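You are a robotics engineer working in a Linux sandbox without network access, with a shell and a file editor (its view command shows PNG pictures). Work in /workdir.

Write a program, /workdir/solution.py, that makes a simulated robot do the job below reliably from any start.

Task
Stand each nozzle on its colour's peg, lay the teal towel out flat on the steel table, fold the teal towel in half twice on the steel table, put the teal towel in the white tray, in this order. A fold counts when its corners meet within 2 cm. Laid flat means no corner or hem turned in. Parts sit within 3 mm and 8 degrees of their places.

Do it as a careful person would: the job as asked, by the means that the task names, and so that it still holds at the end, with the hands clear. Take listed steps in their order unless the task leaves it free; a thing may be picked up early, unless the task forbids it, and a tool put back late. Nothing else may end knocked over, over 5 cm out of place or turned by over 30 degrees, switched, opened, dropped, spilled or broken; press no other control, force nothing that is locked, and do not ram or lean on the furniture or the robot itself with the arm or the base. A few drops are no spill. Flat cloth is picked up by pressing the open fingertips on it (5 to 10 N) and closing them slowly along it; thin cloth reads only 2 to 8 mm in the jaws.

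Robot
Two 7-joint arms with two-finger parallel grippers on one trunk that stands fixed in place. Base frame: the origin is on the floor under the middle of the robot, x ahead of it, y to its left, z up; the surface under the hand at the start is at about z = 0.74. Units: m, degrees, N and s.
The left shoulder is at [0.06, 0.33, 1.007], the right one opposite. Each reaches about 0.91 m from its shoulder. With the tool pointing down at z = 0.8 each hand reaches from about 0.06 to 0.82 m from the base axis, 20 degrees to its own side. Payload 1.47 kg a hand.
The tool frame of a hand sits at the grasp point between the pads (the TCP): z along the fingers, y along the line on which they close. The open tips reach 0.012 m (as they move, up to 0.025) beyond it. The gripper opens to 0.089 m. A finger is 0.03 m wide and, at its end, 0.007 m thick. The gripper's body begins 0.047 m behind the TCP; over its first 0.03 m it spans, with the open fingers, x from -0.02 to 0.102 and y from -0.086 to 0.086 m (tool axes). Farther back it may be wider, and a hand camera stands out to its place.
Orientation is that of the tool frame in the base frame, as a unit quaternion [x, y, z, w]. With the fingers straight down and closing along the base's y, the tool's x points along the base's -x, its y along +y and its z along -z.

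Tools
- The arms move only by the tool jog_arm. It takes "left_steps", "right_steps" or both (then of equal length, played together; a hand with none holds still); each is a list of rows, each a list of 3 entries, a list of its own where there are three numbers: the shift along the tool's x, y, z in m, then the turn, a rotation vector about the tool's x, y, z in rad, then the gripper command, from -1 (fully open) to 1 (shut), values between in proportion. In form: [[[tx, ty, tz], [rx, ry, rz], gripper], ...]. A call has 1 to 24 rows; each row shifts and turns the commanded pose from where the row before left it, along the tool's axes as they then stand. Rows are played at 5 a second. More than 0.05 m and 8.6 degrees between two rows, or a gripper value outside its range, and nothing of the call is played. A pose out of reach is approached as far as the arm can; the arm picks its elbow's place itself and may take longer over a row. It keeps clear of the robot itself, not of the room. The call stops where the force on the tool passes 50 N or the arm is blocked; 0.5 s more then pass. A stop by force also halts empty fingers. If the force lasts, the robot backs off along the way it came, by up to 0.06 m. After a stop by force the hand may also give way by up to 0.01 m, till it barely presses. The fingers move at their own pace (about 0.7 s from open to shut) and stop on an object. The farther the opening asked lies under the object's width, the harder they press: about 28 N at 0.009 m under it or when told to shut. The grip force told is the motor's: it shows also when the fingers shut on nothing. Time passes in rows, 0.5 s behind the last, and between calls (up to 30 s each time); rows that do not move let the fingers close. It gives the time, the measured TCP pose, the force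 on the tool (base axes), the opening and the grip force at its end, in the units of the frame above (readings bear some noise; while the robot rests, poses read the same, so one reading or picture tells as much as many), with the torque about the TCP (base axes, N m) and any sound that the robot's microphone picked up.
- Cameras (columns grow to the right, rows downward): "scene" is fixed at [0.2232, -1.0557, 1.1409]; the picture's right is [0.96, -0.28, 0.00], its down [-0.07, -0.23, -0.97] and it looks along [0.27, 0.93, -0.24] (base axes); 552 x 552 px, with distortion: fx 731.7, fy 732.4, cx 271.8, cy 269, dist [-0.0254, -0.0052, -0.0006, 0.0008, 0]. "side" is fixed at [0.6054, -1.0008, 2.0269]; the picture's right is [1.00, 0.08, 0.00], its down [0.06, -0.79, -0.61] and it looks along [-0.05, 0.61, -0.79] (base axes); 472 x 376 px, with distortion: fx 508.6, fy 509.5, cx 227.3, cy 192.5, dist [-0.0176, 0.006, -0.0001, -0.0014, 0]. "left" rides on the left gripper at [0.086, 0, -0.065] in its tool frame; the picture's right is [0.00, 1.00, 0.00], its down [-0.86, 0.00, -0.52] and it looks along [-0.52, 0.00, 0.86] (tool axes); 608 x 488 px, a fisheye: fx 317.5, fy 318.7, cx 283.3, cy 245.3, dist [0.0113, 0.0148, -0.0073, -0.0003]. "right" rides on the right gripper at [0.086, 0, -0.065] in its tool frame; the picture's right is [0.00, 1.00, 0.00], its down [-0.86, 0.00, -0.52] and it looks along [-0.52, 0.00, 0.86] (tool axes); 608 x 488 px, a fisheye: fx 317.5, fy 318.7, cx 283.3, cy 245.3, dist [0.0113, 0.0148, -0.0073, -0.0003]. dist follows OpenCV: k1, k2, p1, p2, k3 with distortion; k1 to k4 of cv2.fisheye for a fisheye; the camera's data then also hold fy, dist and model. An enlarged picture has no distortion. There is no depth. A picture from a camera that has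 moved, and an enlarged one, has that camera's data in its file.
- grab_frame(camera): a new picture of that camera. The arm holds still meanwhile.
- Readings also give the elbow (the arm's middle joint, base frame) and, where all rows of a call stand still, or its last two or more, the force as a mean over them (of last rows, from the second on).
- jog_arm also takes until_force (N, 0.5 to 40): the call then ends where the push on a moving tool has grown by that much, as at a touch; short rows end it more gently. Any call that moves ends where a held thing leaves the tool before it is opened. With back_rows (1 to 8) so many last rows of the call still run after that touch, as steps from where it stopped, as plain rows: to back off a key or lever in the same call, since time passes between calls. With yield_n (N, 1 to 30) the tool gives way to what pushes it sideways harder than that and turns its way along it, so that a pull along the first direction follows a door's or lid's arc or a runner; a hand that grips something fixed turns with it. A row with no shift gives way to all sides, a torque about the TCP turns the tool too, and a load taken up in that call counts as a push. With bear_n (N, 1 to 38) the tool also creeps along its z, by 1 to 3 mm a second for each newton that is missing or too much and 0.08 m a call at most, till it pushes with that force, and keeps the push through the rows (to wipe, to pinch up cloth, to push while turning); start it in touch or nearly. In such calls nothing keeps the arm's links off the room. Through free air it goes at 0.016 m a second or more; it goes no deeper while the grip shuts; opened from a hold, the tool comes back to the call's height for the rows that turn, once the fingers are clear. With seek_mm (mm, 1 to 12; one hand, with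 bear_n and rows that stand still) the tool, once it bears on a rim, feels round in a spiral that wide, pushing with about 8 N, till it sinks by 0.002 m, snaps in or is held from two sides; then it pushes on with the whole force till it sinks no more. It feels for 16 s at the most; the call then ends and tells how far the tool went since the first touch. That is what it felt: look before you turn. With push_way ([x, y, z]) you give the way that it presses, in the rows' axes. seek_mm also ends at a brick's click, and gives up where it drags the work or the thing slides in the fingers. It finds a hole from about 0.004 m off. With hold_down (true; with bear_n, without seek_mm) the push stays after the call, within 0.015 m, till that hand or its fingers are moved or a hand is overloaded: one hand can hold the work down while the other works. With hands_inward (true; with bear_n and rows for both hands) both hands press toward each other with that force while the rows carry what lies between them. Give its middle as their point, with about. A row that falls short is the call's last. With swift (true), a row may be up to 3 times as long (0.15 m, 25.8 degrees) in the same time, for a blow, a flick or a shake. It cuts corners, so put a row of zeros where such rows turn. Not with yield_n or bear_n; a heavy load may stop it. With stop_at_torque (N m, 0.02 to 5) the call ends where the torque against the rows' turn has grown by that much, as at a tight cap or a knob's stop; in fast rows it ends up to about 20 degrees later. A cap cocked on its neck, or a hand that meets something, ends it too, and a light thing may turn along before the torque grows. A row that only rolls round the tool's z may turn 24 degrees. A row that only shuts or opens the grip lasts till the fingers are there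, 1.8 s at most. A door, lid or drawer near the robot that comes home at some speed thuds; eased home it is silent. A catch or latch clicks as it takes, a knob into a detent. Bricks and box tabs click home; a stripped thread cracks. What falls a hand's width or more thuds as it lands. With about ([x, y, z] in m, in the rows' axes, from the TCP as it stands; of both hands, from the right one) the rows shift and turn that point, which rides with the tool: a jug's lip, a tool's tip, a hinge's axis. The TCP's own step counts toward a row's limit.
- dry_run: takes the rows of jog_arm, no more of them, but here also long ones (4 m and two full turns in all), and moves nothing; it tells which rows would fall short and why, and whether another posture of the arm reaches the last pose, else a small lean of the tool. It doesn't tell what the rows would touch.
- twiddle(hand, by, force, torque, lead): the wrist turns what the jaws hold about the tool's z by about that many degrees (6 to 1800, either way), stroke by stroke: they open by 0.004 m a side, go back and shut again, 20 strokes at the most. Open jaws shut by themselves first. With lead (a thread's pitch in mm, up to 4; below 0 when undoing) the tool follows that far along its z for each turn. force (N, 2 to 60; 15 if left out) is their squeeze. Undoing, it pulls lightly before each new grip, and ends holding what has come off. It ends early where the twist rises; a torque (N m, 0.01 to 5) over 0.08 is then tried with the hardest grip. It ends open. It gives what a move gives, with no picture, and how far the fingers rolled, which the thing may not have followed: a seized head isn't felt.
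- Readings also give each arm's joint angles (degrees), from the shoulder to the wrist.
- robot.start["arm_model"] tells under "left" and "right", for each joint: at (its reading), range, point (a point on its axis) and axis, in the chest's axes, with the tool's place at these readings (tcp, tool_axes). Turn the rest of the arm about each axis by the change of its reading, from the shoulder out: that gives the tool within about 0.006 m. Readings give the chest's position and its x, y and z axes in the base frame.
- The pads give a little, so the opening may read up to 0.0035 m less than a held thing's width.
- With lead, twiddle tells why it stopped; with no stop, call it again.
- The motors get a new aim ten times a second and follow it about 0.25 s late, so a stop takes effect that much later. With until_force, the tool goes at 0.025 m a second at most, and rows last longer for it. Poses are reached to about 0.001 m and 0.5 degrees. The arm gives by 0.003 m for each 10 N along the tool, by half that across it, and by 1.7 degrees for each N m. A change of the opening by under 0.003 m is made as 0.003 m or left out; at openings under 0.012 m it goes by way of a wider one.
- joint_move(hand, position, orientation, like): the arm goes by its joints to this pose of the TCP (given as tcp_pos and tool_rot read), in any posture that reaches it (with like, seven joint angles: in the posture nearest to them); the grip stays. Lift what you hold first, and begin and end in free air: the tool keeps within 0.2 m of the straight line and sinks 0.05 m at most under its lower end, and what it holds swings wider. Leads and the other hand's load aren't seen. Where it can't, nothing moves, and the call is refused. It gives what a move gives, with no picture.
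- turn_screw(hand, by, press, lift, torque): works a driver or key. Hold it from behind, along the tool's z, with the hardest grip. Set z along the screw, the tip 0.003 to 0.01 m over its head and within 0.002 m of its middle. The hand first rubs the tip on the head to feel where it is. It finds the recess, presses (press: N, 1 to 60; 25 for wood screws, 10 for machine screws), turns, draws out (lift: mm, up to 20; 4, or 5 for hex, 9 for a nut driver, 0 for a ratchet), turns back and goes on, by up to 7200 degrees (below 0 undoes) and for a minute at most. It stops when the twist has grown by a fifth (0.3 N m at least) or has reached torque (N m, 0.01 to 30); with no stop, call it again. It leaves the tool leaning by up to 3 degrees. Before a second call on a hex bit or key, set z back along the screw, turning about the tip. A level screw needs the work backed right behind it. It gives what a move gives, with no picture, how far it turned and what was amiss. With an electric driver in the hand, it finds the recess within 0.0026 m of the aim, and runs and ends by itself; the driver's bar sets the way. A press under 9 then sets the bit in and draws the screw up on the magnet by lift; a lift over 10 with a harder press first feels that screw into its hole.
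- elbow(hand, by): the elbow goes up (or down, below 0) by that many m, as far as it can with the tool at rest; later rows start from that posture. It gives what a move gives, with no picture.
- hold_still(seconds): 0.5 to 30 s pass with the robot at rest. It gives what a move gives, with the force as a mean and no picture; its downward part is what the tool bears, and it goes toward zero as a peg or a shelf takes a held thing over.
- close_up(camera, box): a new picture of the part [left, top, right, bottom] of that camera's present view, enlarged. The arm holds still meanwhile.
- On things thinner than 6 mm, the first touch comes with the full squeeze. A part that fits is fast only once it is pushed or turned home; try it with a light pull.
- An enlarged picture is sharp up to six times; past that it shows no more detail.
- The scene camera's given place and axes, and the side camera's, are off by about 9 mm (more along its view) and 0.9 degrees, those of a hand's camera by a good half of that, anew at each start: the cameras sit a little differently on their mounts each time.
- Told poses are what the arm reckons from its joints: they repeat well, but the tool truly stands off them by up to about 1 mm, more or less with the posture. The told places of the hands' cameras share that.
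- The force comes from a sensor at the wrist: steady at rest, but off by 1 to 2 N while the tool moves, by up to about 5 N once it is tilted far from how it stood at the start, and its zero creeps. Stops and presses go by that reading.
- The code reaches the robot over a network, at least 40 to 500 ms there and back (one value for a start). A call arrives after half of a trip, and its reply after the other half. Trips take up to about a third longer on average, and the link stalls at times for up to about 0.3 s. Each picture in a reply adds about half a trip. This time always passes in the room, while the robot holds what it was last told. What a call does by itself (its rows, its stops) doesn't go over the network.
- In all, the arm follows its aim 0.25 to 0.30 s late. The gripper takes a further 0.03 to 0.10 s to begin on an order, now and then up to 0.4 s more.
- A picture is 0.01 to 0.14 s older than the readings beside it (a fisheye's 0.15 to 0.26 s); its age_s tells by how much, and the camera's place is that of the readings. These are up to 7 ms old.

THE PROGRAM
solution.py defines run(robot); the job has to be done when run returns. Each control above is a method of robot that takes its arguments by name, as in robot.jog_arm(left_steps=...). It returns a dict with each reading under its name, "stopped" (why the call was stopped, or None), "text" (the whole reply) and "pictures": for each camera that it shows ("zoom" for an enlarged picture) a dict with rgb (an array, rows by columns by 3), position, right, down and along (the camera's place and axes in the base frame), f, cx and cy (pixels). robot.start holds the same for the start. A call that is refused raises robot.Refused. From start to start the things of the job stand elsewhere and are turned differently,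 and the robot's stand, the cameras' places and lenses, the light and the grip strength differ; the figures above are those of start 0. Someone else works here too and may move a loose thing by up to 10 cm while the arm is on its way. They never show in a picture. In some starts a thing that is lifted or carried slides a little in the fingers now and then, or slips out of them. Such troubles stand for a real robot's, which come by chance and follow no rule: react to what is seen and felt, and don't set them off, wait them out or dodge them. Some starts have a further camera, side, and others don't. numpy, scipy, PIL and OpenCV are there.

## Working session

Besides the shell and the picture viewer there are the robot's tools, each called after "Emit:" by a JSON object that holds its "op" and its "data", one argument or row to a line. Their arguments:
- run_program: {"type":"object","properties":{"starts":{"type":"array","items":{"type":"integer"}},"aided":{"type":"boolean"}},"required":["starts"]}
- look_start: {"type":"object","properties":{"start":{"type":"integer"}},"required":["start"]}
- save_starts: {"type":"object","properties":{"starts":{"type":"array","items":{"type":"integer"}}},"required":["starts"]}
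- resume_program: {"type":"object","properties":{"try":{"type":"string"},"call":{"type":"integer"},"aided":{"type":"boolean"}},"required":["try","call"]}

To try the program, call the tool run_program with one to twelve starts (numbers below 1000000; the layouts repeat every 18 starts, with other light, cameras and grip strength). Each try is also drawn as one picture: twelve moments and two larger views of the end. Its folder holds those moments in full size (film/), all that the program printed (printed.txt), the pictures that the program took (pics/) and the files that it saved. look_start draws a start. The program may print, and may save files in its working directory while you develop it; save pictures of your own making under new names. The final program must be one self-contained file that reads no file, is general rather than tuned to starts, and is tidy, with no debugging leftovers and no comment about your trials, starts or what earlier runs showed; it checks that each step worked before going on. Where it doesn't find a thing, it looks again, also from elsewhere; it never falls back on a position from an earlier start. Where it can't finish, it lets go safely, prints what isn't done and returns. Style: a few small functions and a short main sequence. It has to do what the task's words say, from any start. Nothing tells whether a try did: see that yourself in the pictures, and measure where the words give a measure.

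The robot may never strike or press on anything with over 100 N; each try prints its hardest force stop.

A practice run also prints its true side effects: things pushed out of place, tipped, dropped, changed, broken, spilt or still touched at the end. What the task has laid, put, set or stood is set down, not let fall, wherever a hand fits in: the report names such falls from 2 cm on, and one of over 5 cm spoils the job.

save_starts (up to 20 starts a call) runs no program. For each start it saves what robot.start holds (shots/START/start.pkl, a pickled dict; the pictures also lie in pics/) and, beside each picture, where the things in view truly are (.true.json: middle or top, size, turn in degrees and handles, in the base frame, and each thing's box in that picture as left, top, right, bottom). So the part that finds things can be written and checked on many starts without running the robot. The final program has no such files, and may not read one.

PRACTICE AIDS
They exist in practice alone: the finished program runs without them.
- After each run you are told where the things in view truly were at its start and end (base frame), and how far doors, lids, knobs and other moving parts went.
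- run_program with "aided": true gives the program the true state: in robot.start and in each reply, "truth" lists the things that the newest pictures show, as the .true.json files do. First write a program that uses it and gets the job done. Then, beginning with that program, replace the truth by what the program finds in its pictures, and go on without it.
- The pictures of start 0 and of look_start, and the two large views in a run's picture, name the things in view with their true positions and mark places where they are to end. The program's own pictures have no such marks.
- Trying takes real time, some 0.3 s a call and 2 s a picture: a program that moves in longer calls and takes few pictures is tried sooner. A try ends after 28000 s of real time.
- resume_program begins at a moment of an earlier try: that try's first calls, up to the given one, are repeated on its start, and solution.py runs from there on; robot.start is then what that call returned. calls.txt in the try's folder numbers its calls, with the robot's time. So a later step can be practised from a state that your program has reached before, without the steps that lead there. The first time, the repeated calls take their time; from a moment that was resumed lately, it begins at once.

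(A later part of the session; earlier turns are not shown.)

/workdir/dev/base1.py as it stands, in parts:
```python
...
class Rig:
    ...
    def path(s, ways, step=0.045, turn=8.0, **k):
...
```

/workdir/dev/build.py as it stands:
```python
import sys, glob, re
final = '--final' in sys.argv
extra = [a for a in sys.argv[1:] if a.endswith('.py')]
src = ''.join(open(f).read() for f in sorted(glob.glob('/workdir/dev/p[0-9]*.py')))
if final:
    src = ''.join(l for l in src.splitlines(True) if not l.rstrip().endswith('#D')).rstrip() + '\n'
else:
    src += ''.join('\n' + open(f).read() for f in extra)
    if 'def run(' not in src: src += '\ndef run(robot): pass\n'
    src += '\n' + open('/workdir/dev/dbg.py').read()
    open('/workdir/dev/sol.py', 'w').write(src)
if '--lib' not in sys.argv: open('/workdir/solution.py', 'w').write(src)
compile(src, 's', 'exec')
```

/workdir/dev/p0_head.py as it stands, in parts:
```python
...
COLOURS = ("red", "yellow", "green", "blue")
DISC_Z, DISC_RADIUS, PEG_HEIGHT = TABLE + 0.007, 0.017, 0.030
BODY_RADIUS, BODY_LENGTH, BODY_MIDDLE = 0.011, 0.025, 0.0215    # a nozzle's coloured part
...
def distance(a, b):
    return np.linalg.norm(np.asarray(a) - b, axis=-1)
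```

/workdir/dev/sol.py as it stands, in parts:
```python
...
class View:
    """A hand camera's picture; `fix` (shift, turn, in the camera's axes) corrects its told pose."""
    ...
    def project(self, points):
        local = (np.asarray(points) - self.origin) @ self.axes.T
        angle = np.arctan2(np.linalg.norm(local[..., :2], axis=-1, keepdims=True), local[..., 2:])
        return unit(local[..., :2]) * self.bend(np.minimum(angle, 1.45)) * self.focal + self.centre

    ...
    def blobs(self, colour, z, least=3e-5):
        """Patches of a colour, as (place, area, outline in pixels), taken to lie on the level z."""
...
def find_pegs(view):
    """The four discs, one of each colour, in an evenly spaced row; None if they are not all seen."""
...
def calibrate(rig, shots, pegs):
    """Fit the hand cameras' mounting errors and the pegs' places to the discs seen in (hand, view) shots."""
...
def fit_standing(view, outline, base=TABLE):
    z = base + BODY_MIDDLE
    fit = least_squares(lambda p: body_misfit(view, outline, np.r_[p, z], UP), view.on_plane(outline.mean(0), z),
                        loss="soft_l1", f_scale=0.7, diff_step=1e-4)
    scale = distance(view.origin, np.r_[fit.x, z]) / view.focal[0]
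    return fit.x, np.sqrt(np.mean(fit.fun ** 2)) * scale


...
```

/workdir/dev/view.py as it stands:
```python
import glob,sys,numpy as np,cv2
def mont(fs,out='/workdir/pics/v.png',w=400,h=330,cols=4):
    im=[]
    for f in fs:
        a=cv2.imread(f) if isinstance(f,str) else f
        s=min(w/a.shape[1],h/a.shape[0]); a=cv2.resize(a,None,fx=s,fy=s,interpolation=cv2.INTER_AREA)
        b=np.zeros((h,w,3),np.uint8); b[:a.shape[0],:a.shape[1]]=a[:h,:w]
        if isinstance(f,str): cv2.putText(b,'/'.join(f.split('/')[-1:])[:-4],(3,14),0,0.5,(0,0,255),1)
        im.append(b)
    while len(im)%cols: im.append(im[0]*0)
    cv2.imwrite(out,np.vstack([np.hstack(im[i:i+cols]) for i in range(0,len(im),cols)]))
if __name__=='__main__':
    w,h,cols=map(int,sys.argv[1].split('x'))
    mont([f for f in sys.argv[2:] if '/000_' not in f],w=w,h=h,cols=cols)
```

Emit:
{"op": "run_program", "data": {
  "starts": [3,8,10,12,17,15],
  "aided": true
}}

```text
start 3: the program ran to its end; ended at 92 s after 75 calls; force stops 0; side effects: none; picture: runs/007_start3/film.png
truly, at the start (base frame, m): red flow nozzle middle [0.454, 0.302, 0.762], turned -29.0 degrees; yellow flow nozzle middle [0.479, 0.218, 0.762], turned -18.0 degrees; green flow nozzle middle [0.478, 0.17, 0.762], turned 177.0 degrees; blue flow nozzle middle [0.471, 0.113, 0.762], turned 170.0 degrees; teal towel middle [0.635, -0.034, 0.759], its own corners [[0.594, -0.055, 0.741], [0.586, -0.169, 0.741], [0.659, -0.111, 0.769], [0.711, 0.063, 0.741]], 29% lying open; steel table top [0.685, -0.05, 0.74], turned -90.0 degrees; white tray top [0.565, -0.365, 0.744], turned -90.0 degrees; white tray middle [0.565, -0.365, 0.752], turned -90.0 degrees; bench multimeter range knob middle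 [0.579, -0.638, 0.949], turned to 0.0 degrees (shut 0.0, open 180.0)
truly, at the end (base frame, m): red flow nozzle middle [0.539, 0.336, 0.772], turned -29.0 degrees; yellow flow nozzle middle [0.539, 0.281, 0.772], turned -16.0 degrees; green flow nozzle middle [0.541, 0.228, 0.772], turned 178.0 degrees; blue flow nozzle middle [0.539, 0.174, 0.772], turned 169.0 degrees; teal towel middle [0.635, -0.034, 0.759], its own corners [[0.594, -0.055, 0.741], [0.586, -0.169, 0.741], [0.659, -0.111, 0.769], [0.711, 0.063, 0.741]], 29% lying open; steel table top [0.685, -0.05, 0.74], turned -90.0 degrees; white tray top [0.565, -0.365, 0.744], turned -90.0 degrees; white tray middle [0.565, -0.365, 0.752], turned -90.0 degrees; bench multimeter range knob middle [0.579, -0.638, 0.949], turned to 0.0 degrees (shut 0.0, open 180.0)
truly, parts that move: bench multimeter range knob turns from 0 (shut) to 180 (open) degrees: 0 at the start, 0 to 0 on the way, 0 at the end

start 8: the program ran to its end; ended at 111 s after 75 calls; force stops 0; side effects: none; picture: runs/007_start8/film.png
truly, at the start (base frame, m): red flow nozzle middle [0.389, 0.36, 0.762], turned -161.0 degrees; yellow flow nozzle middle [0.467, 0.163, 0.762], turned 143.0 degrees; green flow nozzle middle [0.467, 0.485, 0.762], turned -126.0 degrees; blue flow nozzle middle [0.417, 0.454, 0.762], turned 87.0 degrees; teal towel middle [0.587, 0.005, 0.761], its own corners [[0.543, -0.003, 0.741], [0.545, -0.133, 0.741], [0.636, -0.086, 0.742], [0.531, 0.056, 0.752]], 26% lying open; steel table top [0.635, 0.0, 0.74], turned -90.0 degrees; white tray top [0.515, -0.315, 0.744], turned -90.0 degrees; white tray middle [0.515, -0.315, 0.752], turned -90.0 degrees
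truly, at the end (base frame, m): red flow nozzle middle [0.489, 0.385, 0.772], turned -161.0 degrees; yellow flow nozzle middle [0.489, 0.332, 0.772], turned 143.0 degrees; green flow nozzle middle [0.489, 0.278, 0.772], turned -125.0 degrees; blue flow nozzle middle [0.49, 0.225, 0.772], turned 87.0 degrees; teal towel middle [0.587, 0.005, 0.761], its own corners [[0.543, -0.003, 0.741], [0.545, -0.133, 0.741], [0.636, -0.086, 0.742], [0.531, 0.056, 0.752]], 26% lying open; steel table top [0.635, 0.0, 0.74], turned -90.0 degrees; white tray top [0.515, -0.315, 0.744], turned -90.0 degrees; white tray middle [0.515, -0.315, 0.752], turned -90.0 degrees; bench multimeter range knob middle [0.529, -0.588, 0.949], turned to 0.0 degrees (shut 0.0, open 180.0); cordless soldering iron middle [0.302, -0.63, 0.909], turned -6.0 degrees
truly, parts that move: bench multimeter range knob turns from 0 (shut) to 180 (open) degrees: 0 at the start, 0 to 0 on the way, 0 at the end

start 10: the program ran to its end; ended at 102 s after 77 calls; force stops 0; side effects: none; picture: runs/007_start10/film.png
truly, at the start (base frame, m): red flow nozzle middle [0.516, 0.21, 0.762], turned 70.0 degrees; yellow flow nozzle middle [0.346, 0.194, 0.762], turned -46.0 degrees; green flow nozzle middle [0.359, 0.3, 0.762], turned -140.0 degrees; blue flow nozzle middle [0.344, 0.112, 0.762], turned 57.0 degrees; teal towel middle [0.532, 0.004, 0.759], its own corners [[0.476, 0.003, 0.741], [0.438, -0.102, 0.741], [0.54, -0.09, 0.741], [0.562, 0.047, 0.776]], 32% lying open; steel table top [0.585, -0.05, 0.74], turned -90.0 degrees; white tray top [0.465, -0.365, 0.744], turned -90.0 degrees; white tray middle [0.465, -0.365, 0.752], turned -90.0 degrees
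truly, at the end (base frame, m): red flow nozzle middle [0.439, 0.336, 0.772], turned 70.0 degrees; yellow flow nozzle middle [0.439, 0.282, 0.772], turned -45.0 degrees; green flow nozzle middle [0.44, 0.227, 0.772], turned -139.0 degrees; blue flow nozzle middle [0.439, 0.173, 0.772], turned 56.0 degrees; teal towel middle [0.532, 0.004, 0.759], its own corners [[0.476, 0.003, 0.741], [0.438, -0.102, 0.741], [0.54, -0.09, 0.741], [0.562, 0.047, 0.776]], 32% lying open; steel table top [0.585, -0.05, 0.74], turned -90.0 degrees; white tray top [0.465, -0.365, 0.744], turned -90.0 degrees; white tray middle [0.465, -0.365, 0.752], turned -90.0 degrees; bench multimeter range knob middle [0.479, -0.638, 0.949], turned to 0.0 degrees (shut 0.0, open 180.0)
truly, parts that move: bench multimeter range knob turns from 0 (shut) to 180 (open) degrees: 0 at the start, 0 to 0 on the way, 0 at the end

start 12: the program ran to its end; ended at 105 s after 75 calls; force stops 0; side effects: none; picture: runs/007_start12/film.png
truly, at the start (base frame, m): red flow nozzle middle [0.455, 0.234, 0.762], turned 134.0 degrees; yellow flow nozzle middle [0.642, 0.106, 0.762], turned -38.0 degrees; green flow nozzle middle [0.424, 0.175, 0.762], turned 94.0 degrees; blue flow nozzle middle [0.455, 0.443, 0.762], turned 1.0 degrees; teal towel middle [0.579, -0.08, 0.759], its own corners [[0.523, -0.074, 0.741], [0.494, -0.21, 0.741], [0.586, -0.177, 0.758], [0.718, 0.019, 0.741]], 37% lying open; steel table top [0.685, -0.05, 0.74], turned -90.0 degrees; white tray top [0.565, -0.365, 0.744], turned -90.0 degrees; white tray middle [0.565, -0.365, 0.752], turned -90.0 degrees
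truly, at the end (base frame, m): red flow nozzle middle [0.54, 0.337, 0.772], turned 134.0 degrees; yellow flow nozzle middle [0.54, 0.282, 0.772], turned -35.0 degrees; green flow nozzle middle [0.539, 0.227, 0.772], turned 95.0 degrees; blue flow nozzle middle [0.541, 0.175, 0.772], turned 1.0 degrees; teal towel middle [0.579, -0.08, 0.759], its own corners [[0.523, -0.074, 0.741], [0.494, -0.21, 0.741], [0.586, -0.177, 0.758], [0.718, 0.019, 0.741]], 37% lying open; steel table top [0.685, -0.05, 0.74], turned -90.0 degrees; white tray top [0.565, -0.365, 0.744], turned -90.0 degrees; white tray middle [0.565, -0.365, 0.752], turned -90.0 degrees; bench multimeter range knob middle [0.579, -0.638, 0.949], turned to 0.0 degrees (shut 0.0, open 180.0)
truly, parts that move: bench multimeter range knob turns from 0 (shut) to 180 (open) degrees: 0 at the start, 0 to 0 on the way, 0 at the end

start 17: the program ran to its end; ended at 76 s after 71 calls; force stops 0; side effects: dr red on the floor; picture: runs/007_start17/film.png
truly, at the start (base frame, m): red flow nozzle middle [0.52, 0.351, 0.762], turned -55.0 degrees; yellow flow nozzle middle [0.639, 0.2, 0.762], turned -155.0 degrees; green flow nozzle middle [0.575, 0.491, 0.762], turned -147.0 degrees; blue flow nozzle middle [0.572, 0.416, 0.762], turned -21.0 degrees; teal towel middle [0.66, 0.074, 0.761], its own corners [[0.609, 0.054, 0.741], [0.595, -0.032, 0.773], [0.693, -0.007, 0.76], [0.674, 0.102, 0.798]], 25% lying open; steel table top [0.785, 0.05, 0.74], turned -90.0 degrees; white tray top [0.665, -0.265, 0.744], turned -90.0 degrees
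truly, at the end (base frame, m): red flow nozzle middle [0.115, 0.23, 0.012], turned -103.0 degrees; yellow flow nozzle middle [0.641, 0.382, 0.772], turned -150.0 degrees; green flow nozzle middle [0.639, 0.327, 0.772], turned -147.0 degrees; blue flow nozzle middle [0.639, 0.273, 0.772], turned -17.0 degrees; teal towel middle [0.66, 0.074, 0.761], its own corners [[0.609, 0.054, 0.741], [0.595, -0.032, 0.773], [0.693, -0.007, 0.76], [0.674, 0.102, 0.798]], 25% lying open; steel table top [0.785, 0.05, 0.74], turned -90.0 degrees; white tray top [0.665, -0.265, 0.744], turned -90.0 degrees; cordless soldering iron middle [0.452, -0.58, 0.909], turned -6.0 degrees; white tray middle [0.665, -0.265, 0.752], turned -90.0 degrees; bench multimeter range knob middle [0.679, -0.538, 0.949], turned to 0.0 degrees (shut 0.0, open 180.0); reel of solder middle [0.46, -0.65, 0.911], turned -90.0 degrees
truly, parts that move: bench multimeter range knob turns from 0 (shut) to 180 (open) degrees: 0 at the start, 0 to 0 on the way, 0 at the end

start 15: the program ran to its end; ended at 81 s after 77 calls; force stops 0; side effects: none; picture: runs/007_start15/film.png
truly, at the start (base frame, m): red flow nozzle middle [0.499, 0.278, 0.762], turned -168.0 degrees; yellow flow nozzle middle [0.493, 0.17, 0.762], turned 138.0 degrees; green flow nozzle middle [0.7, 0.438, 0.762], turned -81.0 degrees; blue flow nozzle middle [0.495, 0.442, 0.762], turned 4.0 degrees; teal towel middle [0.649, -0.025, 0.762], its own corners [[0.604, -0.042, 0.741], [0.614, -0.156, 0.741], [0.68, -0.109, 0.741], [0.749, 0.093, 0.741]], 29% lying open; steel table top [0.735, 0.0, 0.74], turned -90.0 degrees; white tray top [0.615, -0.315, 0.744], turned -90.0 degrees; white tray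 middle [0.615, -0.315, 0.752], turned -90.0 degrees
truly, at the end (base frame, m): red flow nozzle middle [0.589, 0.386, 0.772], turned -167.0 degrees; yellow flow nozzle middle [0.59, 0.331, 0.772], turned 147.0 degrees; green flow nozzle middle [0.59, 0.278, 0.772], turned -53.0 degrees; blue flow nozzle middle [0.59, 0.225, 0.772], turned -1.0 degrees; teal towel middle [0.649, -0.025, 0.762], its own corners [[0.604, -0.042, 0.741], [0.614, -0.156, 0.741], [0.68, -0.109, 0.741], [0.749, 0.093, 0.741]], 29% lying open; steel table top [0.735, 0.0, 0.74], turned -90.0 degrees; white tray top [0.615, -0.315, 0.744], turned -90.0 degrees; white tray middle [0.615, -0.315, 0.752], turned -90.0 degrees; bench multimeter range knob middle [0.629, -0.588, 0.949], turned to 0.0 degrees (shut 0.0, open 180.0); cordless soldering iron middle [0.402, -0.63, 0.909], turned -6.0 degrees
truly, parts that move: bench multimeter range knob turns from 0 (shut) to 180 (open) degrees: 0 at the start, 0 to 0 on the way, 0 at the end
```

```bash
cd /workdir; grep -h "seat\|MISS\|tuck" runs/007*/log.txt | cut -c1-150; grep -h STOP runs/007*/trace.txt | grep -v "changed by as much" | cut -c1-400; echo; grep -v "find.* \[\] " runs/007_start17/log.txt | grep "red\|seat\|grip" | cut -c1-170; ls runs/007_start17/pics/*.png | xargs -n1 basename | tr '\n' ' '
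```

```text
[1 1s]   tuck 0.4864 0.4505 [38.3,-10.5,-24.8,122.8,-4.8,66.8,-124.4] [-12.0,-10.0,22.0,123.0,4.0,67.0,-132.0]
[18 24s]   tuck 0.481 0.4475 [-25.4,14.6,41.2,125.4,-13.8,44.7,25.0] [1.0,11.0,14.0,126.0,-4.0,43.0,18.0]
[27 38s]   seat [0.4418,0.3362,0.7915] 0.0025 [0.9,0.2,0.3] 0.0216
[42 56s]   seat [0.441,0.2814,0.7916] 0.0026 [1.8,0.1,0.3] 0.0212
[57 75s]   seat [0.4399,0.2271,0.7916] 0.0026 [-0.2,0.3,0.3] 0.0216
[72 96s]   seat [0.4393,0.1735,0.7918] 0.0028 [1.0,0.5,-0.2] 0.022
[25 37s]   seat [0.5421,0.2829,0.813] 0.024 [2.4,0.0,-0.2] 0.0216
[40 56s]   seat [0.5381,0.3368,0.792] 0.003 [-0.4,0.0,0.2] 0.022
[55 78s]   seat [0.5405,0.2282,0.7924] 0.0034 [1.3,1.1,-0.1] 0.022
[70 99s]   seat [0.5408,0.1739,0.7925] 0.0035 [-0.8,-0.9,0.4] 0.022
[1 1s]   tuck 0.5011 0.4475 [30.3,-30.6,-13.7,122.4,-7.0,87.5,-121.5] [-7.0,-31.0,13.0,122.0,7.0,87.0,-136.0]
[26 29s]   seat [0.5945,0.3853,0.792] 0.003 [0.5,0.0,0.6] 0.0216
[41 43s]   seat [0.5923,0.3305,0.8183] 0.0293 [1.9,1.1,0.5] 0.0212
[46 46s]   tuck 0.5274 0.4941 [-22.3,-8.9,24.6,127.1,4.9,49.5,-0.3] [6.0,-8.0,-2.0,127.0,-1.0,49.0,4.0]
[57 60s]   seat [0.5921,0.2771,0.8186] 0.0296 [2.4,0.9,0.9] 0.0216
[72 77s]   seat [0.5903,0.2222,0.8193] 0.0303 [0.9,0.6,0.3] 0.022
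[2 4s]   tuck 0.4956 0.449 [-27.9,-16.9,33.6,122.5,9.5,71.9,1.2] [-66.0,-35.0,61.0,121.0,31.0,80.0,-17.0]
[36 41s]   seat [0.6429,0.3817,0.8069] 0.0179 [3.0,0.0,-1.3] 0.022
[51 56s]   seat [0.6397,0.327,0.7915] 0.0025 [1.2,0.4,0.3] 0.022
[66 72s]   seat [0.6414,0.2729,0.7913] 0.0023 [1.9,1.7,-0.8] 0.0215
[25 33s]   seat [0.5419,0.3354,0.8001] 0.0111 [2.8,0.4,-0.8] 0.0221
[40 51s]   seat [0.5403,0.2827,0.7923] 0.0033 [1.5,1.9,-0.4] 0.0211
[55 69s]   seat [0.5401,0.2265,0.793] 0.004 [-0.4,-0.1,0.4] 0.0211
[70 86s]   seat [0.5401,0.1743,0.7917] 0.0027 [0.0,0.2,0.4] 0.0216
[25 38s]   seat [0.4904,0.3857,0.7921] 0.0031 [0.0,0.4,0.4] 0.0216
[40 60s]   seat [0.4917,0.3313,0.792] 0.003 [0.7,0.8,0.1] 0.0216
[55 82s]   seat [0.4895,0.224,0.7913] 0.0023 [0.0,0.4,-0.3] 0.0221
[70 105s]   seat [0.4893,0.2782,0.792] 0.003 [0.2,0.5,-0.2] 0.0216
22 jog_arm t=26.6 w=69 {left_steps:2} l:[0.5223,0.3505,0.8401] F[-0.3,0.2,0.0] g0.0125/0.1 e[0.1689,0.1919,1.2471] q[-111.5,-32.4,104.8,125.8,40.4,53.0,-31.3] STOP stopped in row 2 (left hand): the held thing left the tool; the commanded pose is now the measured one | stopped in row 2 (left hand): the held thing left the tool; the commanded pose is now the measured one

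[14 19s] bench {pegs:{red:[0.6417,0.4365] yellow:[0.6415,0.3816] green:[0.6412,0.3272] blue:[0.6406,0.2727]} rack:[0.6413,0.3545] front:0.4913 wall:0.5955 rack_end:0.2427
[16 20s]    find red [[[0.5226,0.351],0.0012]] [0.52,0.351,0.762]
[18 22s]    find red [[[0.5239,0.3499],0.0007]] [0.52,0.351,0.762]
[20 25s]   grip red [0.5239,0.3499] 180 [-0.0,0.0] 0.022 [0.3,0.2,0.0]
[30 36s]   grip yellow [0.644,0.198] 180 [-0.0,0.0] 0.022 [0.2,0.0,-0.3]
[36 41s]   seat [0.6429,0.3817,0.8069] 0.0179 [3.0,0.0,-1.3] 0.022
[45 50s]   grip green [0.5779,0.4887] 180 [-0.0,0.0] 0.022 [0.2,0.0,0.2]
[51 56s]   seat [0.6397,0.327,0.7915] 0.0025 [1.2,0.4,0.3] 0.022
[60 66s]   grip blue [0.5752,0.415] 180 [-0.0,0.0] 0.0215 [0.4,0.3,-0.1]
[66 72s]   seat [0.6414,0.2729,0.7913] 0.0023 [1.9,1.7,-0.8] 0.0215
[71 75s] END red {name:red flow nozzle centre:[0.115,0.23,0.012] size:[0.028,0.028,0.044] yaw:-103. tilt:97 foot_top_z:[-0.006,0.03]} [0.6417,0.4365]
000_left.png 000_right.png 000_scene.png 000_side.png 006_left.png 008_left.png 011_left.png 013_right.png 015_right.png 019_left.png 021_left.png 025_left.png 030_left.png 033_left.png 036_left.png 040_left.png 045_left.png 048_left.png 050_left.png 054_left.png 057_left.png 063_left.png 066_left.png 068_left.png 072_left.png 075_left.png 081_left.png 083_left.png 
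```

```bash
cd /workdir; p=runs/007_start17/pics; q=runs/007_start15/pics; sed -n 19,24p runs/007_start17/trace.txt | cut -c1-200; ls $q/*.png | xargs -n1 basename | tr '\n' ' '; python3 - <<'E'
import sys; sys.path.insert(0,'dev')
from view import *
p='runs/007_start17/pics/'
ims=[cv2.imread(p+f'{n:03d}_left.png')[150:400,190:410] for n in (21,25,33,36,40,45)]
fs=sorted(glob.glob('runs/007_start15/pics/*_left.png'))
ims+=[cv2.imread(f)[150:400,190:410] for f in fs[10:16]]
mont(ims,w=300,h=340,cols=6)
E
```

```text
19 jog_arm t=23.7 w=60 {left_steps:5} l:[0.5226,0.3505,0.782] F[0.3,0.1,0.0] g0.0465/0.1 e[0.1991,0.1831,1.2258] q[-119.8,-37.5,115.7,126.4,48.4,47.1,-36.1]
20 jog_arm t=25.2 w=62 {left_steps:2} l:[0.5225,0.3504,0.7821] F[0.3,0.2,0.0] g0.022/24.2 e[0.1977,0.183,1.2259] q[-119.7,-37.4,115.7,126.5,48.5,47.0,-36.2]
21 grab_frame t=25.2 w=65 {camera:left}  T[[0.609,0.054,0.741],[0.595,-0.032,0.773],[0.693,-0.007,0.76],[0.674,0.102,0.798]] 0.25
22 jog_arm t=26.6 w=69 {left_steps:2} l:[0.5223,0.3505,0.8401] F[-0.3,0.2,0.0] g0.0125/0.1 e[0.1689,0.1919,1.2471] q[-111.5,-32.4,104.8,125.8,40.4,53.0,-31.3] STOP stopped in row 2 (left hand): the he
23 jog_arm t=27.6 w=71 {left_steps:1} l:[0.5223,0.3503,0.84] F[-0.3,0.1,-0.1] g0.046/0.1 e[0.1689,0.1919,1.2471] q[-111.6,-32.4,104.8,125.8,40.4,53.0,-31.3] | heard: thud, thud
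24 jog_arm t=28.5 w=73 {left_steps:1} l:[0.5219,0.3499,0.851] F[-0.4,-0.1,-0.1] g0.046/0.1 e[0.1641,0.1939,1.251] q[-109.8,-31.6,102.6,125.4,39.0,54.2,-30.5]
000_left.png 000_right.png 000_scene.png 000_side.png 006_left.png 008_left.png 011_left.png 013_right.png 015_right.png 019_left.png 021_left.png 025_left.png 028_left.png 034_left.png 036_left.png 039_left.png 042_left.png 046_left.png 051_left.png 054_left.png 057_left.png 061_left.png 065_left.png 070_left.png 073_left.png 075_left.png 079_left.png 082_left.png 088_left.png 090_left.png 
```

View /workdir/pics/v.png

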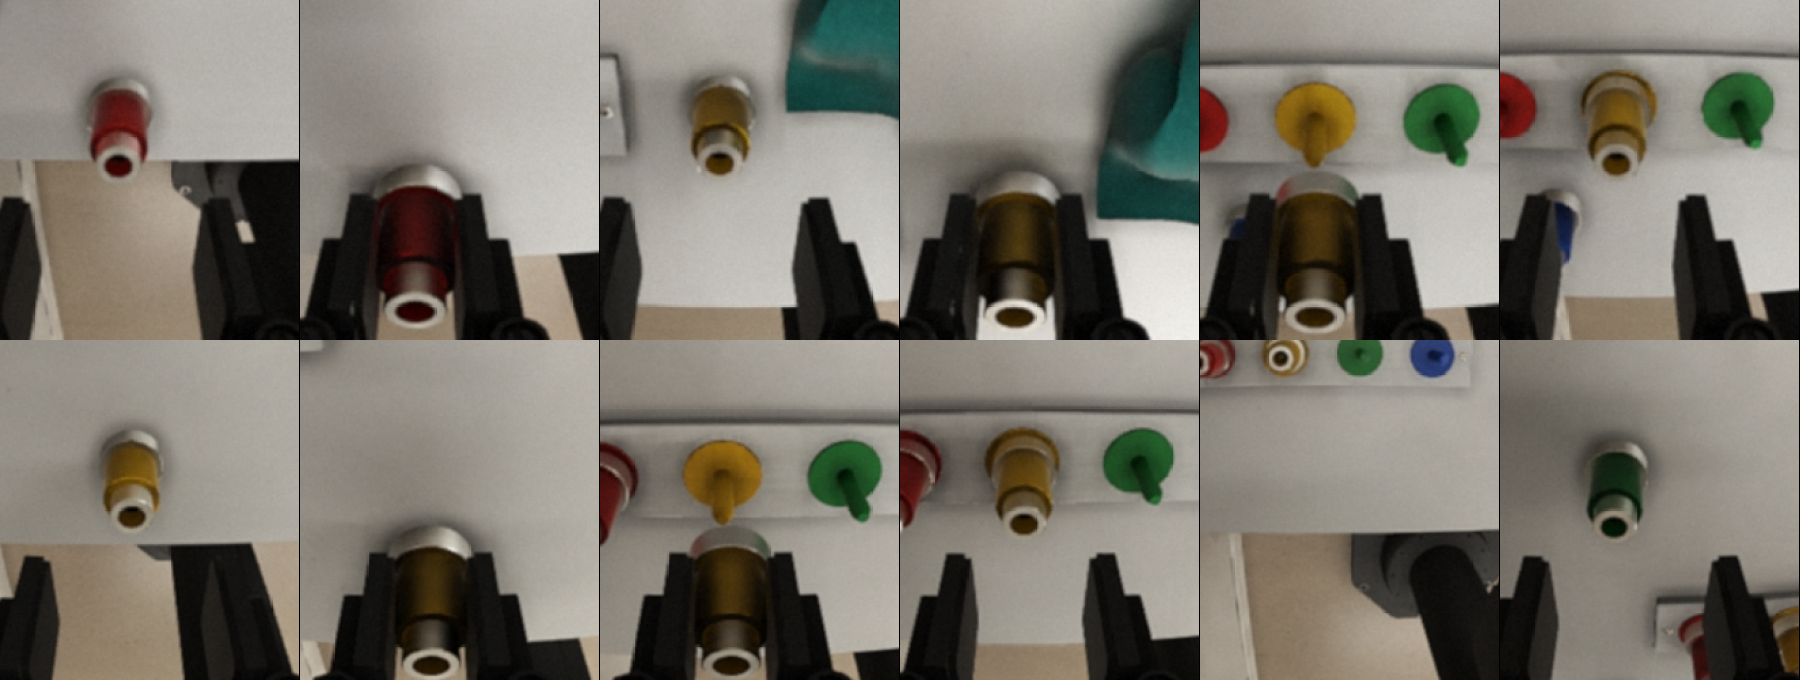

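```bash
cd /workdir/dev; sed -i 's/TABLE + 0.007, 0.017, 0.030/TABLE + 0.010, 0.017, 0.030/' p0_head.py; python3 build.py --lib; cat > off.py <<'E'
import json,glob,numpy as np,cv2,re
def load(f):
    p=json.load(open(f[:-4]+'.json')); p['rgb']=cv2.imread(f)[:,:,::-1].copy()
    for k in('position','right','down','along'): p[k]=np.array(p[k])
    return p
def pics(d,pat='*'):
    return sorted(f for f in glob.glob(f'{d}/pics/{pat}.png'))
class R: pass
def fixes(d):
    for l in open(d+'/log.txt'):
        if 'calib' in l:
            v=np.array(eval(re.search(r'fix (\[.*?\])',l).group(1)))/1000
            return dict(left=v[:6],right=v[6:])
def truths(d):
    return dict(eval(l) for l in open(d+'/truths.txt'))
E
cat > t4.py <<'E'
import sol
from sol import *
from off import *
for d in sorted(glob.glob('../runs/007*')):
    fs=[f for f in pics(d) if 'left' in f or 'right' in f]
    shots=[('left' if 'left' in f else 'right',View(load(f),np.zeros(6))) for f in fs[:7]]
    rig=R(); pegs=calibrate(rig,shots,find_pegs(shots[0][1]))
    T=truths(d); t0=T[min(T)]
    out=''
    for f in fs[7:]:
        v=View(load(f),rig.fix['left'])
        if not 0.89<v.origin[2]<0.91: continue
        for t in t0:
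            if 'nozzle' in t['name']:
                c=t['name'].split()[0]
                for pl,a,o in v.blobs(c,0.7615,1.2e-4):
                    if distance(pl,t['centre'][:2])<0.012 and distance(v.project(t['centre']),v.centre)<30:
                        x,e=fit_standing(v,o); out+=f" {c[0]}{((x-t['centre'][:2])*1000).round(1)} e{e*1000:.1f}"
    print(out)
E
python3 t4.py | cut -c1-260
```

```text
calib 24 8 rms mm 0.1618 fix [5.0874,1.5042,-6.2212,3.9827,-7.2196,2.7238,2.3792,-0.9387,4.0961,-4.6832,0.8605,2.562] pegs [0.4404,0.3357,0.4403,0.2815,0.4402,0.2275,0.4403,0.1732]

calib 23 7 rms mm 0.1411 fix [1.4067,0.2125,-0.5084,5.8869,-3.6999,-1.0892,2.6775,-1.4924,-15.7924,0.1147,4.653,-1.2496] pegs [0.5401,0.3367,0.5401,0.2825,0.5403,0.2284,0.5404,0.1743]
 y[2.7 0.7] e0.5 r[-0.4  0.7] e0.3 g[-0.4 -0.1] e0.4
calib 22 6 rms mm 0.355 fix [2.6536,-11.3383,-9.0661,6.4943,7.5649,-22.2921,-5.0786,12.3662,-1.5519,-18.6126,-0.7553,-11.6997] pegs [0.5935,0.3841,0.5921,0.3299,0.5911,0.2758,0.5899,0.2216]
 r[ 4.2 -2.3] e0.4 y[ 4.2 -3. ] e0.4 g[ 3.7 -2.3] e1.0 b[ 3.2 -1.3] e0.5
calib 22 6 rms mm 0.3491 fix [6.5959,-2.6481,-6.4575,6.2386,2.4817,-1.7018,-0.6914,3.7824,8.3999,-9.7867,-2.0693,-3.4847] pegs [0.6416,0.4365,0.6414,0.3815,0.641,0.3269,0.6404,0.2723]
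 y[ 3.8 -2.3] e0.4 b[ 2.  -1.4] e0.5
calib 21 5 rms mm 0.2567 fix [2.5534,-0.8458,-3.2285,4.1407,11.5271,8.5628,1.8126,4.3467,-4.4866,-1.2632,-3.7647,4.6634] pegs [0.5409,0.3349,0.5407,0.2814,0.5406,0.2278,0.5404,0.1737]
 r[2.8 0.2] e0.2 y[2.  1.2] e0.5 g[ 0.6 -0.2] e0.6 b[-0.3 -0.1] e0.5
calib 24 8 rms mm 0.1404 fix [1.2912,0.0589,-5.8291,-9.9903,-4.8791,-0.7517,0.0799,-2.7467,8.7156,5.1585,1.4375,4.5812] pegs [0.4903,0.3857,0.4902,0.3318,0.49,0.2776,0.49,0.2238]
```

```bash
cd /workdir/dev; ls -la; wc -l p*.py; cat p0_head.py p1_view.py
```

```text
total 144
drwxr-xr-x 2 agent agent  4096 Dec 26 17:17 .
drwxr-xr-x 7 agent agent  4096 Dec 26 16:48 ..
-rw-r--r-- 1 agent agent  3552 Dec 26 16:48 base0.py
-rw-r--r-- 1 agent agent  4051 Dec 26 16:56 base1.py
-rw-r--r-- 1 agent agent   627 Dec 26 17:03 build.py
-rw-r--r-- 1 agent agent  2073 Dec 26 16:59 cam0.py
-rw-r--r-- 1 agent agent  2615 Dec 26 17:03 dbg.py
-rw-r--r-- 1 agent agent   864 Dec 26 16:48 e1.py
-rw-r--r-- 1 agent agent  1131 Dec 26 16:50 e2.py
-rw-r--r-- 1 agent agent   796 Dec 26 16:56 e3.py
-rw-r--r-- 1 agent agent   454 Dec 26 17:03 e4.py
-rw-r--r-- 1 agent agent  1053 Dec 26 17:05 e5.py
-rw-r--r-- 1 agent agent   206 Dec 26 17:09 e6.py
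-rw-r--r-- 1 agent agent   573 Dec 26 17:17 off.py
-rw-r--r-- 1 agent agent  1551 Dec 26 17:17 p0_head.py
-rw-r--r-- 1 agent agent  3635 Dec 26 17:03 p1_view.py
-rw-r--r-- 1 agent agent  8426 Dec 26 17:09 p2_rig.py
-rw-r--r-- 1 agent agent  5351 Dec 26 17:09 p3_survey.py
-rw-r--r-- 1 agent agent  5486 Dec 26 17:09 p4_nozzles.py
-rw-r--r-- 1 agent agent 27087 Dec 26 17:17 sol.py
-rw-r--r-- 1 agent agent   776 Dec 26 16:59 t1.py
-rw-r--r-- 1 agent agent  1156 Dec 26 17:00 t2.py
-rw-r--r-- 1 agent agent  1903 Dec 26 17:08 t3.py
-rw-r--r-- 1 agent agent   843 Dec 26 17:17 t4.py
-rw-r--r-- 1 agent agent   259 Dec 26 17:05 tr.py
-rw-r--r-- 1 agent agent   746 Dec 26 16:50 view.py
   46 p0_head.py
   72 p1_view.py
  170 p2_rig.py
  105 p3_survey.py
  110 p4_nozzles.py
  503 total
"""Nozzles onto their pegs, then the towel: spread, folded twice and put in the tray.

Lengths are in m and angles in degrees, in the robot's base frame.
"""
import itertools

import cv2
import numpy as np
from scipy import ndimage
from scipy.optimize import least_squares
from scipy.spatial.transform import Rotation

HANDS = ("left", "right")
SIDE = {"left": 1, "right": -1}
TABLE = 0.74                    # height of the table top
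OPEN = 0.089                    # widest opening of a gripper
TIPS = 0.025                    # nearly shut fingertips reach this far beyond the TCP
WALL_GAP = 0.015                # at least this much lies between the table's left edge and the wall
HOME = {hand: np.array([0.46, 0.26 * SIDE[hand], 1.02, 180 * SIDE[hand], 0, 0, OPEN]) for hand in HANDS}

HUES = {"red": (2, 14), "yellow": (42, 12), "green": (127, 25), "blue": (225, 18), "teal": (179, 24)}
COLOURS = ("red", "yellow", "green", "blue")
DISC_Z, DISC_RADIUS, PEG_HEIGHT = TABLE + 0.010, 0.017, 0.030
BODY_RADIUS, BODY_LENGTH, BODY_MIDDLE = 0.011, 0.025, 0.0215    # a nozzle's coloured part


class Unfinished(Exception):
    """A step cannot be completed."""


def unit(vector):
    return np.asarray(vector, float) / (np.linalg.norm(vector, axis=-1, keepdims=True) + 1e-12)


def heading(degrees):
    return np.stack([np.cos(np.radians(degrees)), np.sin(np.radians(degrees))], -1)


def bearing(vector):
    return np.degrees(np.arctan2(vector[..., 1], vector[..., 0]))


def distance(a, b):
    return np.linalg.norm(np.asarray(a) - b, axis=-1)


# ---------------------------------------------------------------- pictures

class View:
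    """A hand camera's picture; `fix` (shift, turn, in the camera's axes) corrects its told pose."""

    def __init__(self, picture, fix):
        self.picture = picture
        told = np.array([picture["right"], picture["down"], picture["along"]])
        self.axes = Rotation.from_rotvec(fix[3:]).as_matrix() @ told
        self.origin = picture["position"] + fix[:3] @ told
        self.focal = np.array([picture["f"], picture.get("fy", picture["f"])])
        self.centre = np.array([picture["cx"], picture["cy"]])
        self.fisheye = picture["dist"] if picture.get("model") == "fisheye" else None
        self._balanced = None

    def bend(self, angle):
        if self.fisheye is None:
            return np.tan(angle)
        return angle * np.polyval([*self.fisheye[::-1], 1], angle ** 2)

    def project(self, points):
        local = (np.asarray(points) - self.origin) @ self.axes.T
        angle = np.arctan2(np.linalg.norm(local[..., :2], axis=-1, keepdims=True), local[..., 2:])
        return unit(local[..., :2]) * self.bend(np.minimum(angle, 1.45)) * self.focal + self.centre

    def rays(self, pixels):
        flat = (np.asarray(pixels, float) - self.centre) / self.focal
        angles = np.linspace(0, 1.45, 1500)
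        angle = np.interp(np.linalg.norm(flat, axis=-1, keepdims=True), self.bend(angles), angles)
        return np.concatenate([unit(flat) * np.sin(angle), np.cos(angle)], -1) @ self.axes

    def on_plane(self, pixels, z):
        rays = self.rays(pixels)
        return (self.origin + rays * (z - self.origin[2]) / np.minimum(rays[..., 2:], -0.01))[..., :2]

    def sample(self, image, points, z):
        """What `image` shows at these (x, y) places on the level z."""
        pixels = self.project(np.concatenate([points, np.full_like(points[..., :1], z)], -1)).astype(np.float32)
        return cv2.remap(image, pixels[..., 0], pixels[..., 1], cv2.INTER_LINEAR)

    @property
    def balanced(self):
        """The picture with the grey of the room scaled to (1, 1, 1)."""
        if self._balanced is None:
            image = cv2.GaussianBlur(self.picture["rgb"].astype(np.float32), (0, 0), 0.7)
            pixels = image.reshape(-1, 3)[::7]
            value = pixels.max(1)
            grey = (value > np.percentile(value, 60)) & (pixels.min(1) > 0.7 * value)
            self._balanced = image / (np.median(pixels[grey], 0) if grey.any() else value.mean()).astype(np.float32)
        return self._balanced

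    def mask(self, colour):
        hue, saturation, value = cv2.split(cv2.cvtColor(self.balanced, cv2.COLOR_RGB2HSV))
        middle, spread = HUES[colour]
        near = np.abs((hue - middle + 180) % 360 - 180) < spread
        vivid = saturation > (0.42 if colour in ("red", "yellow") else 0.28)
        return (near & vivid & (saturation * value > 0.07)).astype(np.uint8)

    def blobs(self, colour, z, least=3e-5):
        """Patches of a colour, as (place, area, outline in pixels), taken to lie on the level z."""
        found = []
        for outline in cv2.findContours(self.mask(colour), cv2.RETR_EXTERNAL, cv2.CHAIN_APPROX_NONE)[0]:
            if cv2.contourArea(outline) < 12:
                continue
            pixels = outline[:, 0].astype(float)
            moments = cv2.moments(cv2.convexHull((self.on_plane(pixels, z) * 1000).astype(np.float32)))
            area = moments["m00"] * 1e-6
            if least < area < 3e-3:
                found.append((np.array([moments["m10"], moments["m01"]]) / moments["m00"] / 1000, area, pixels))
        return found
```

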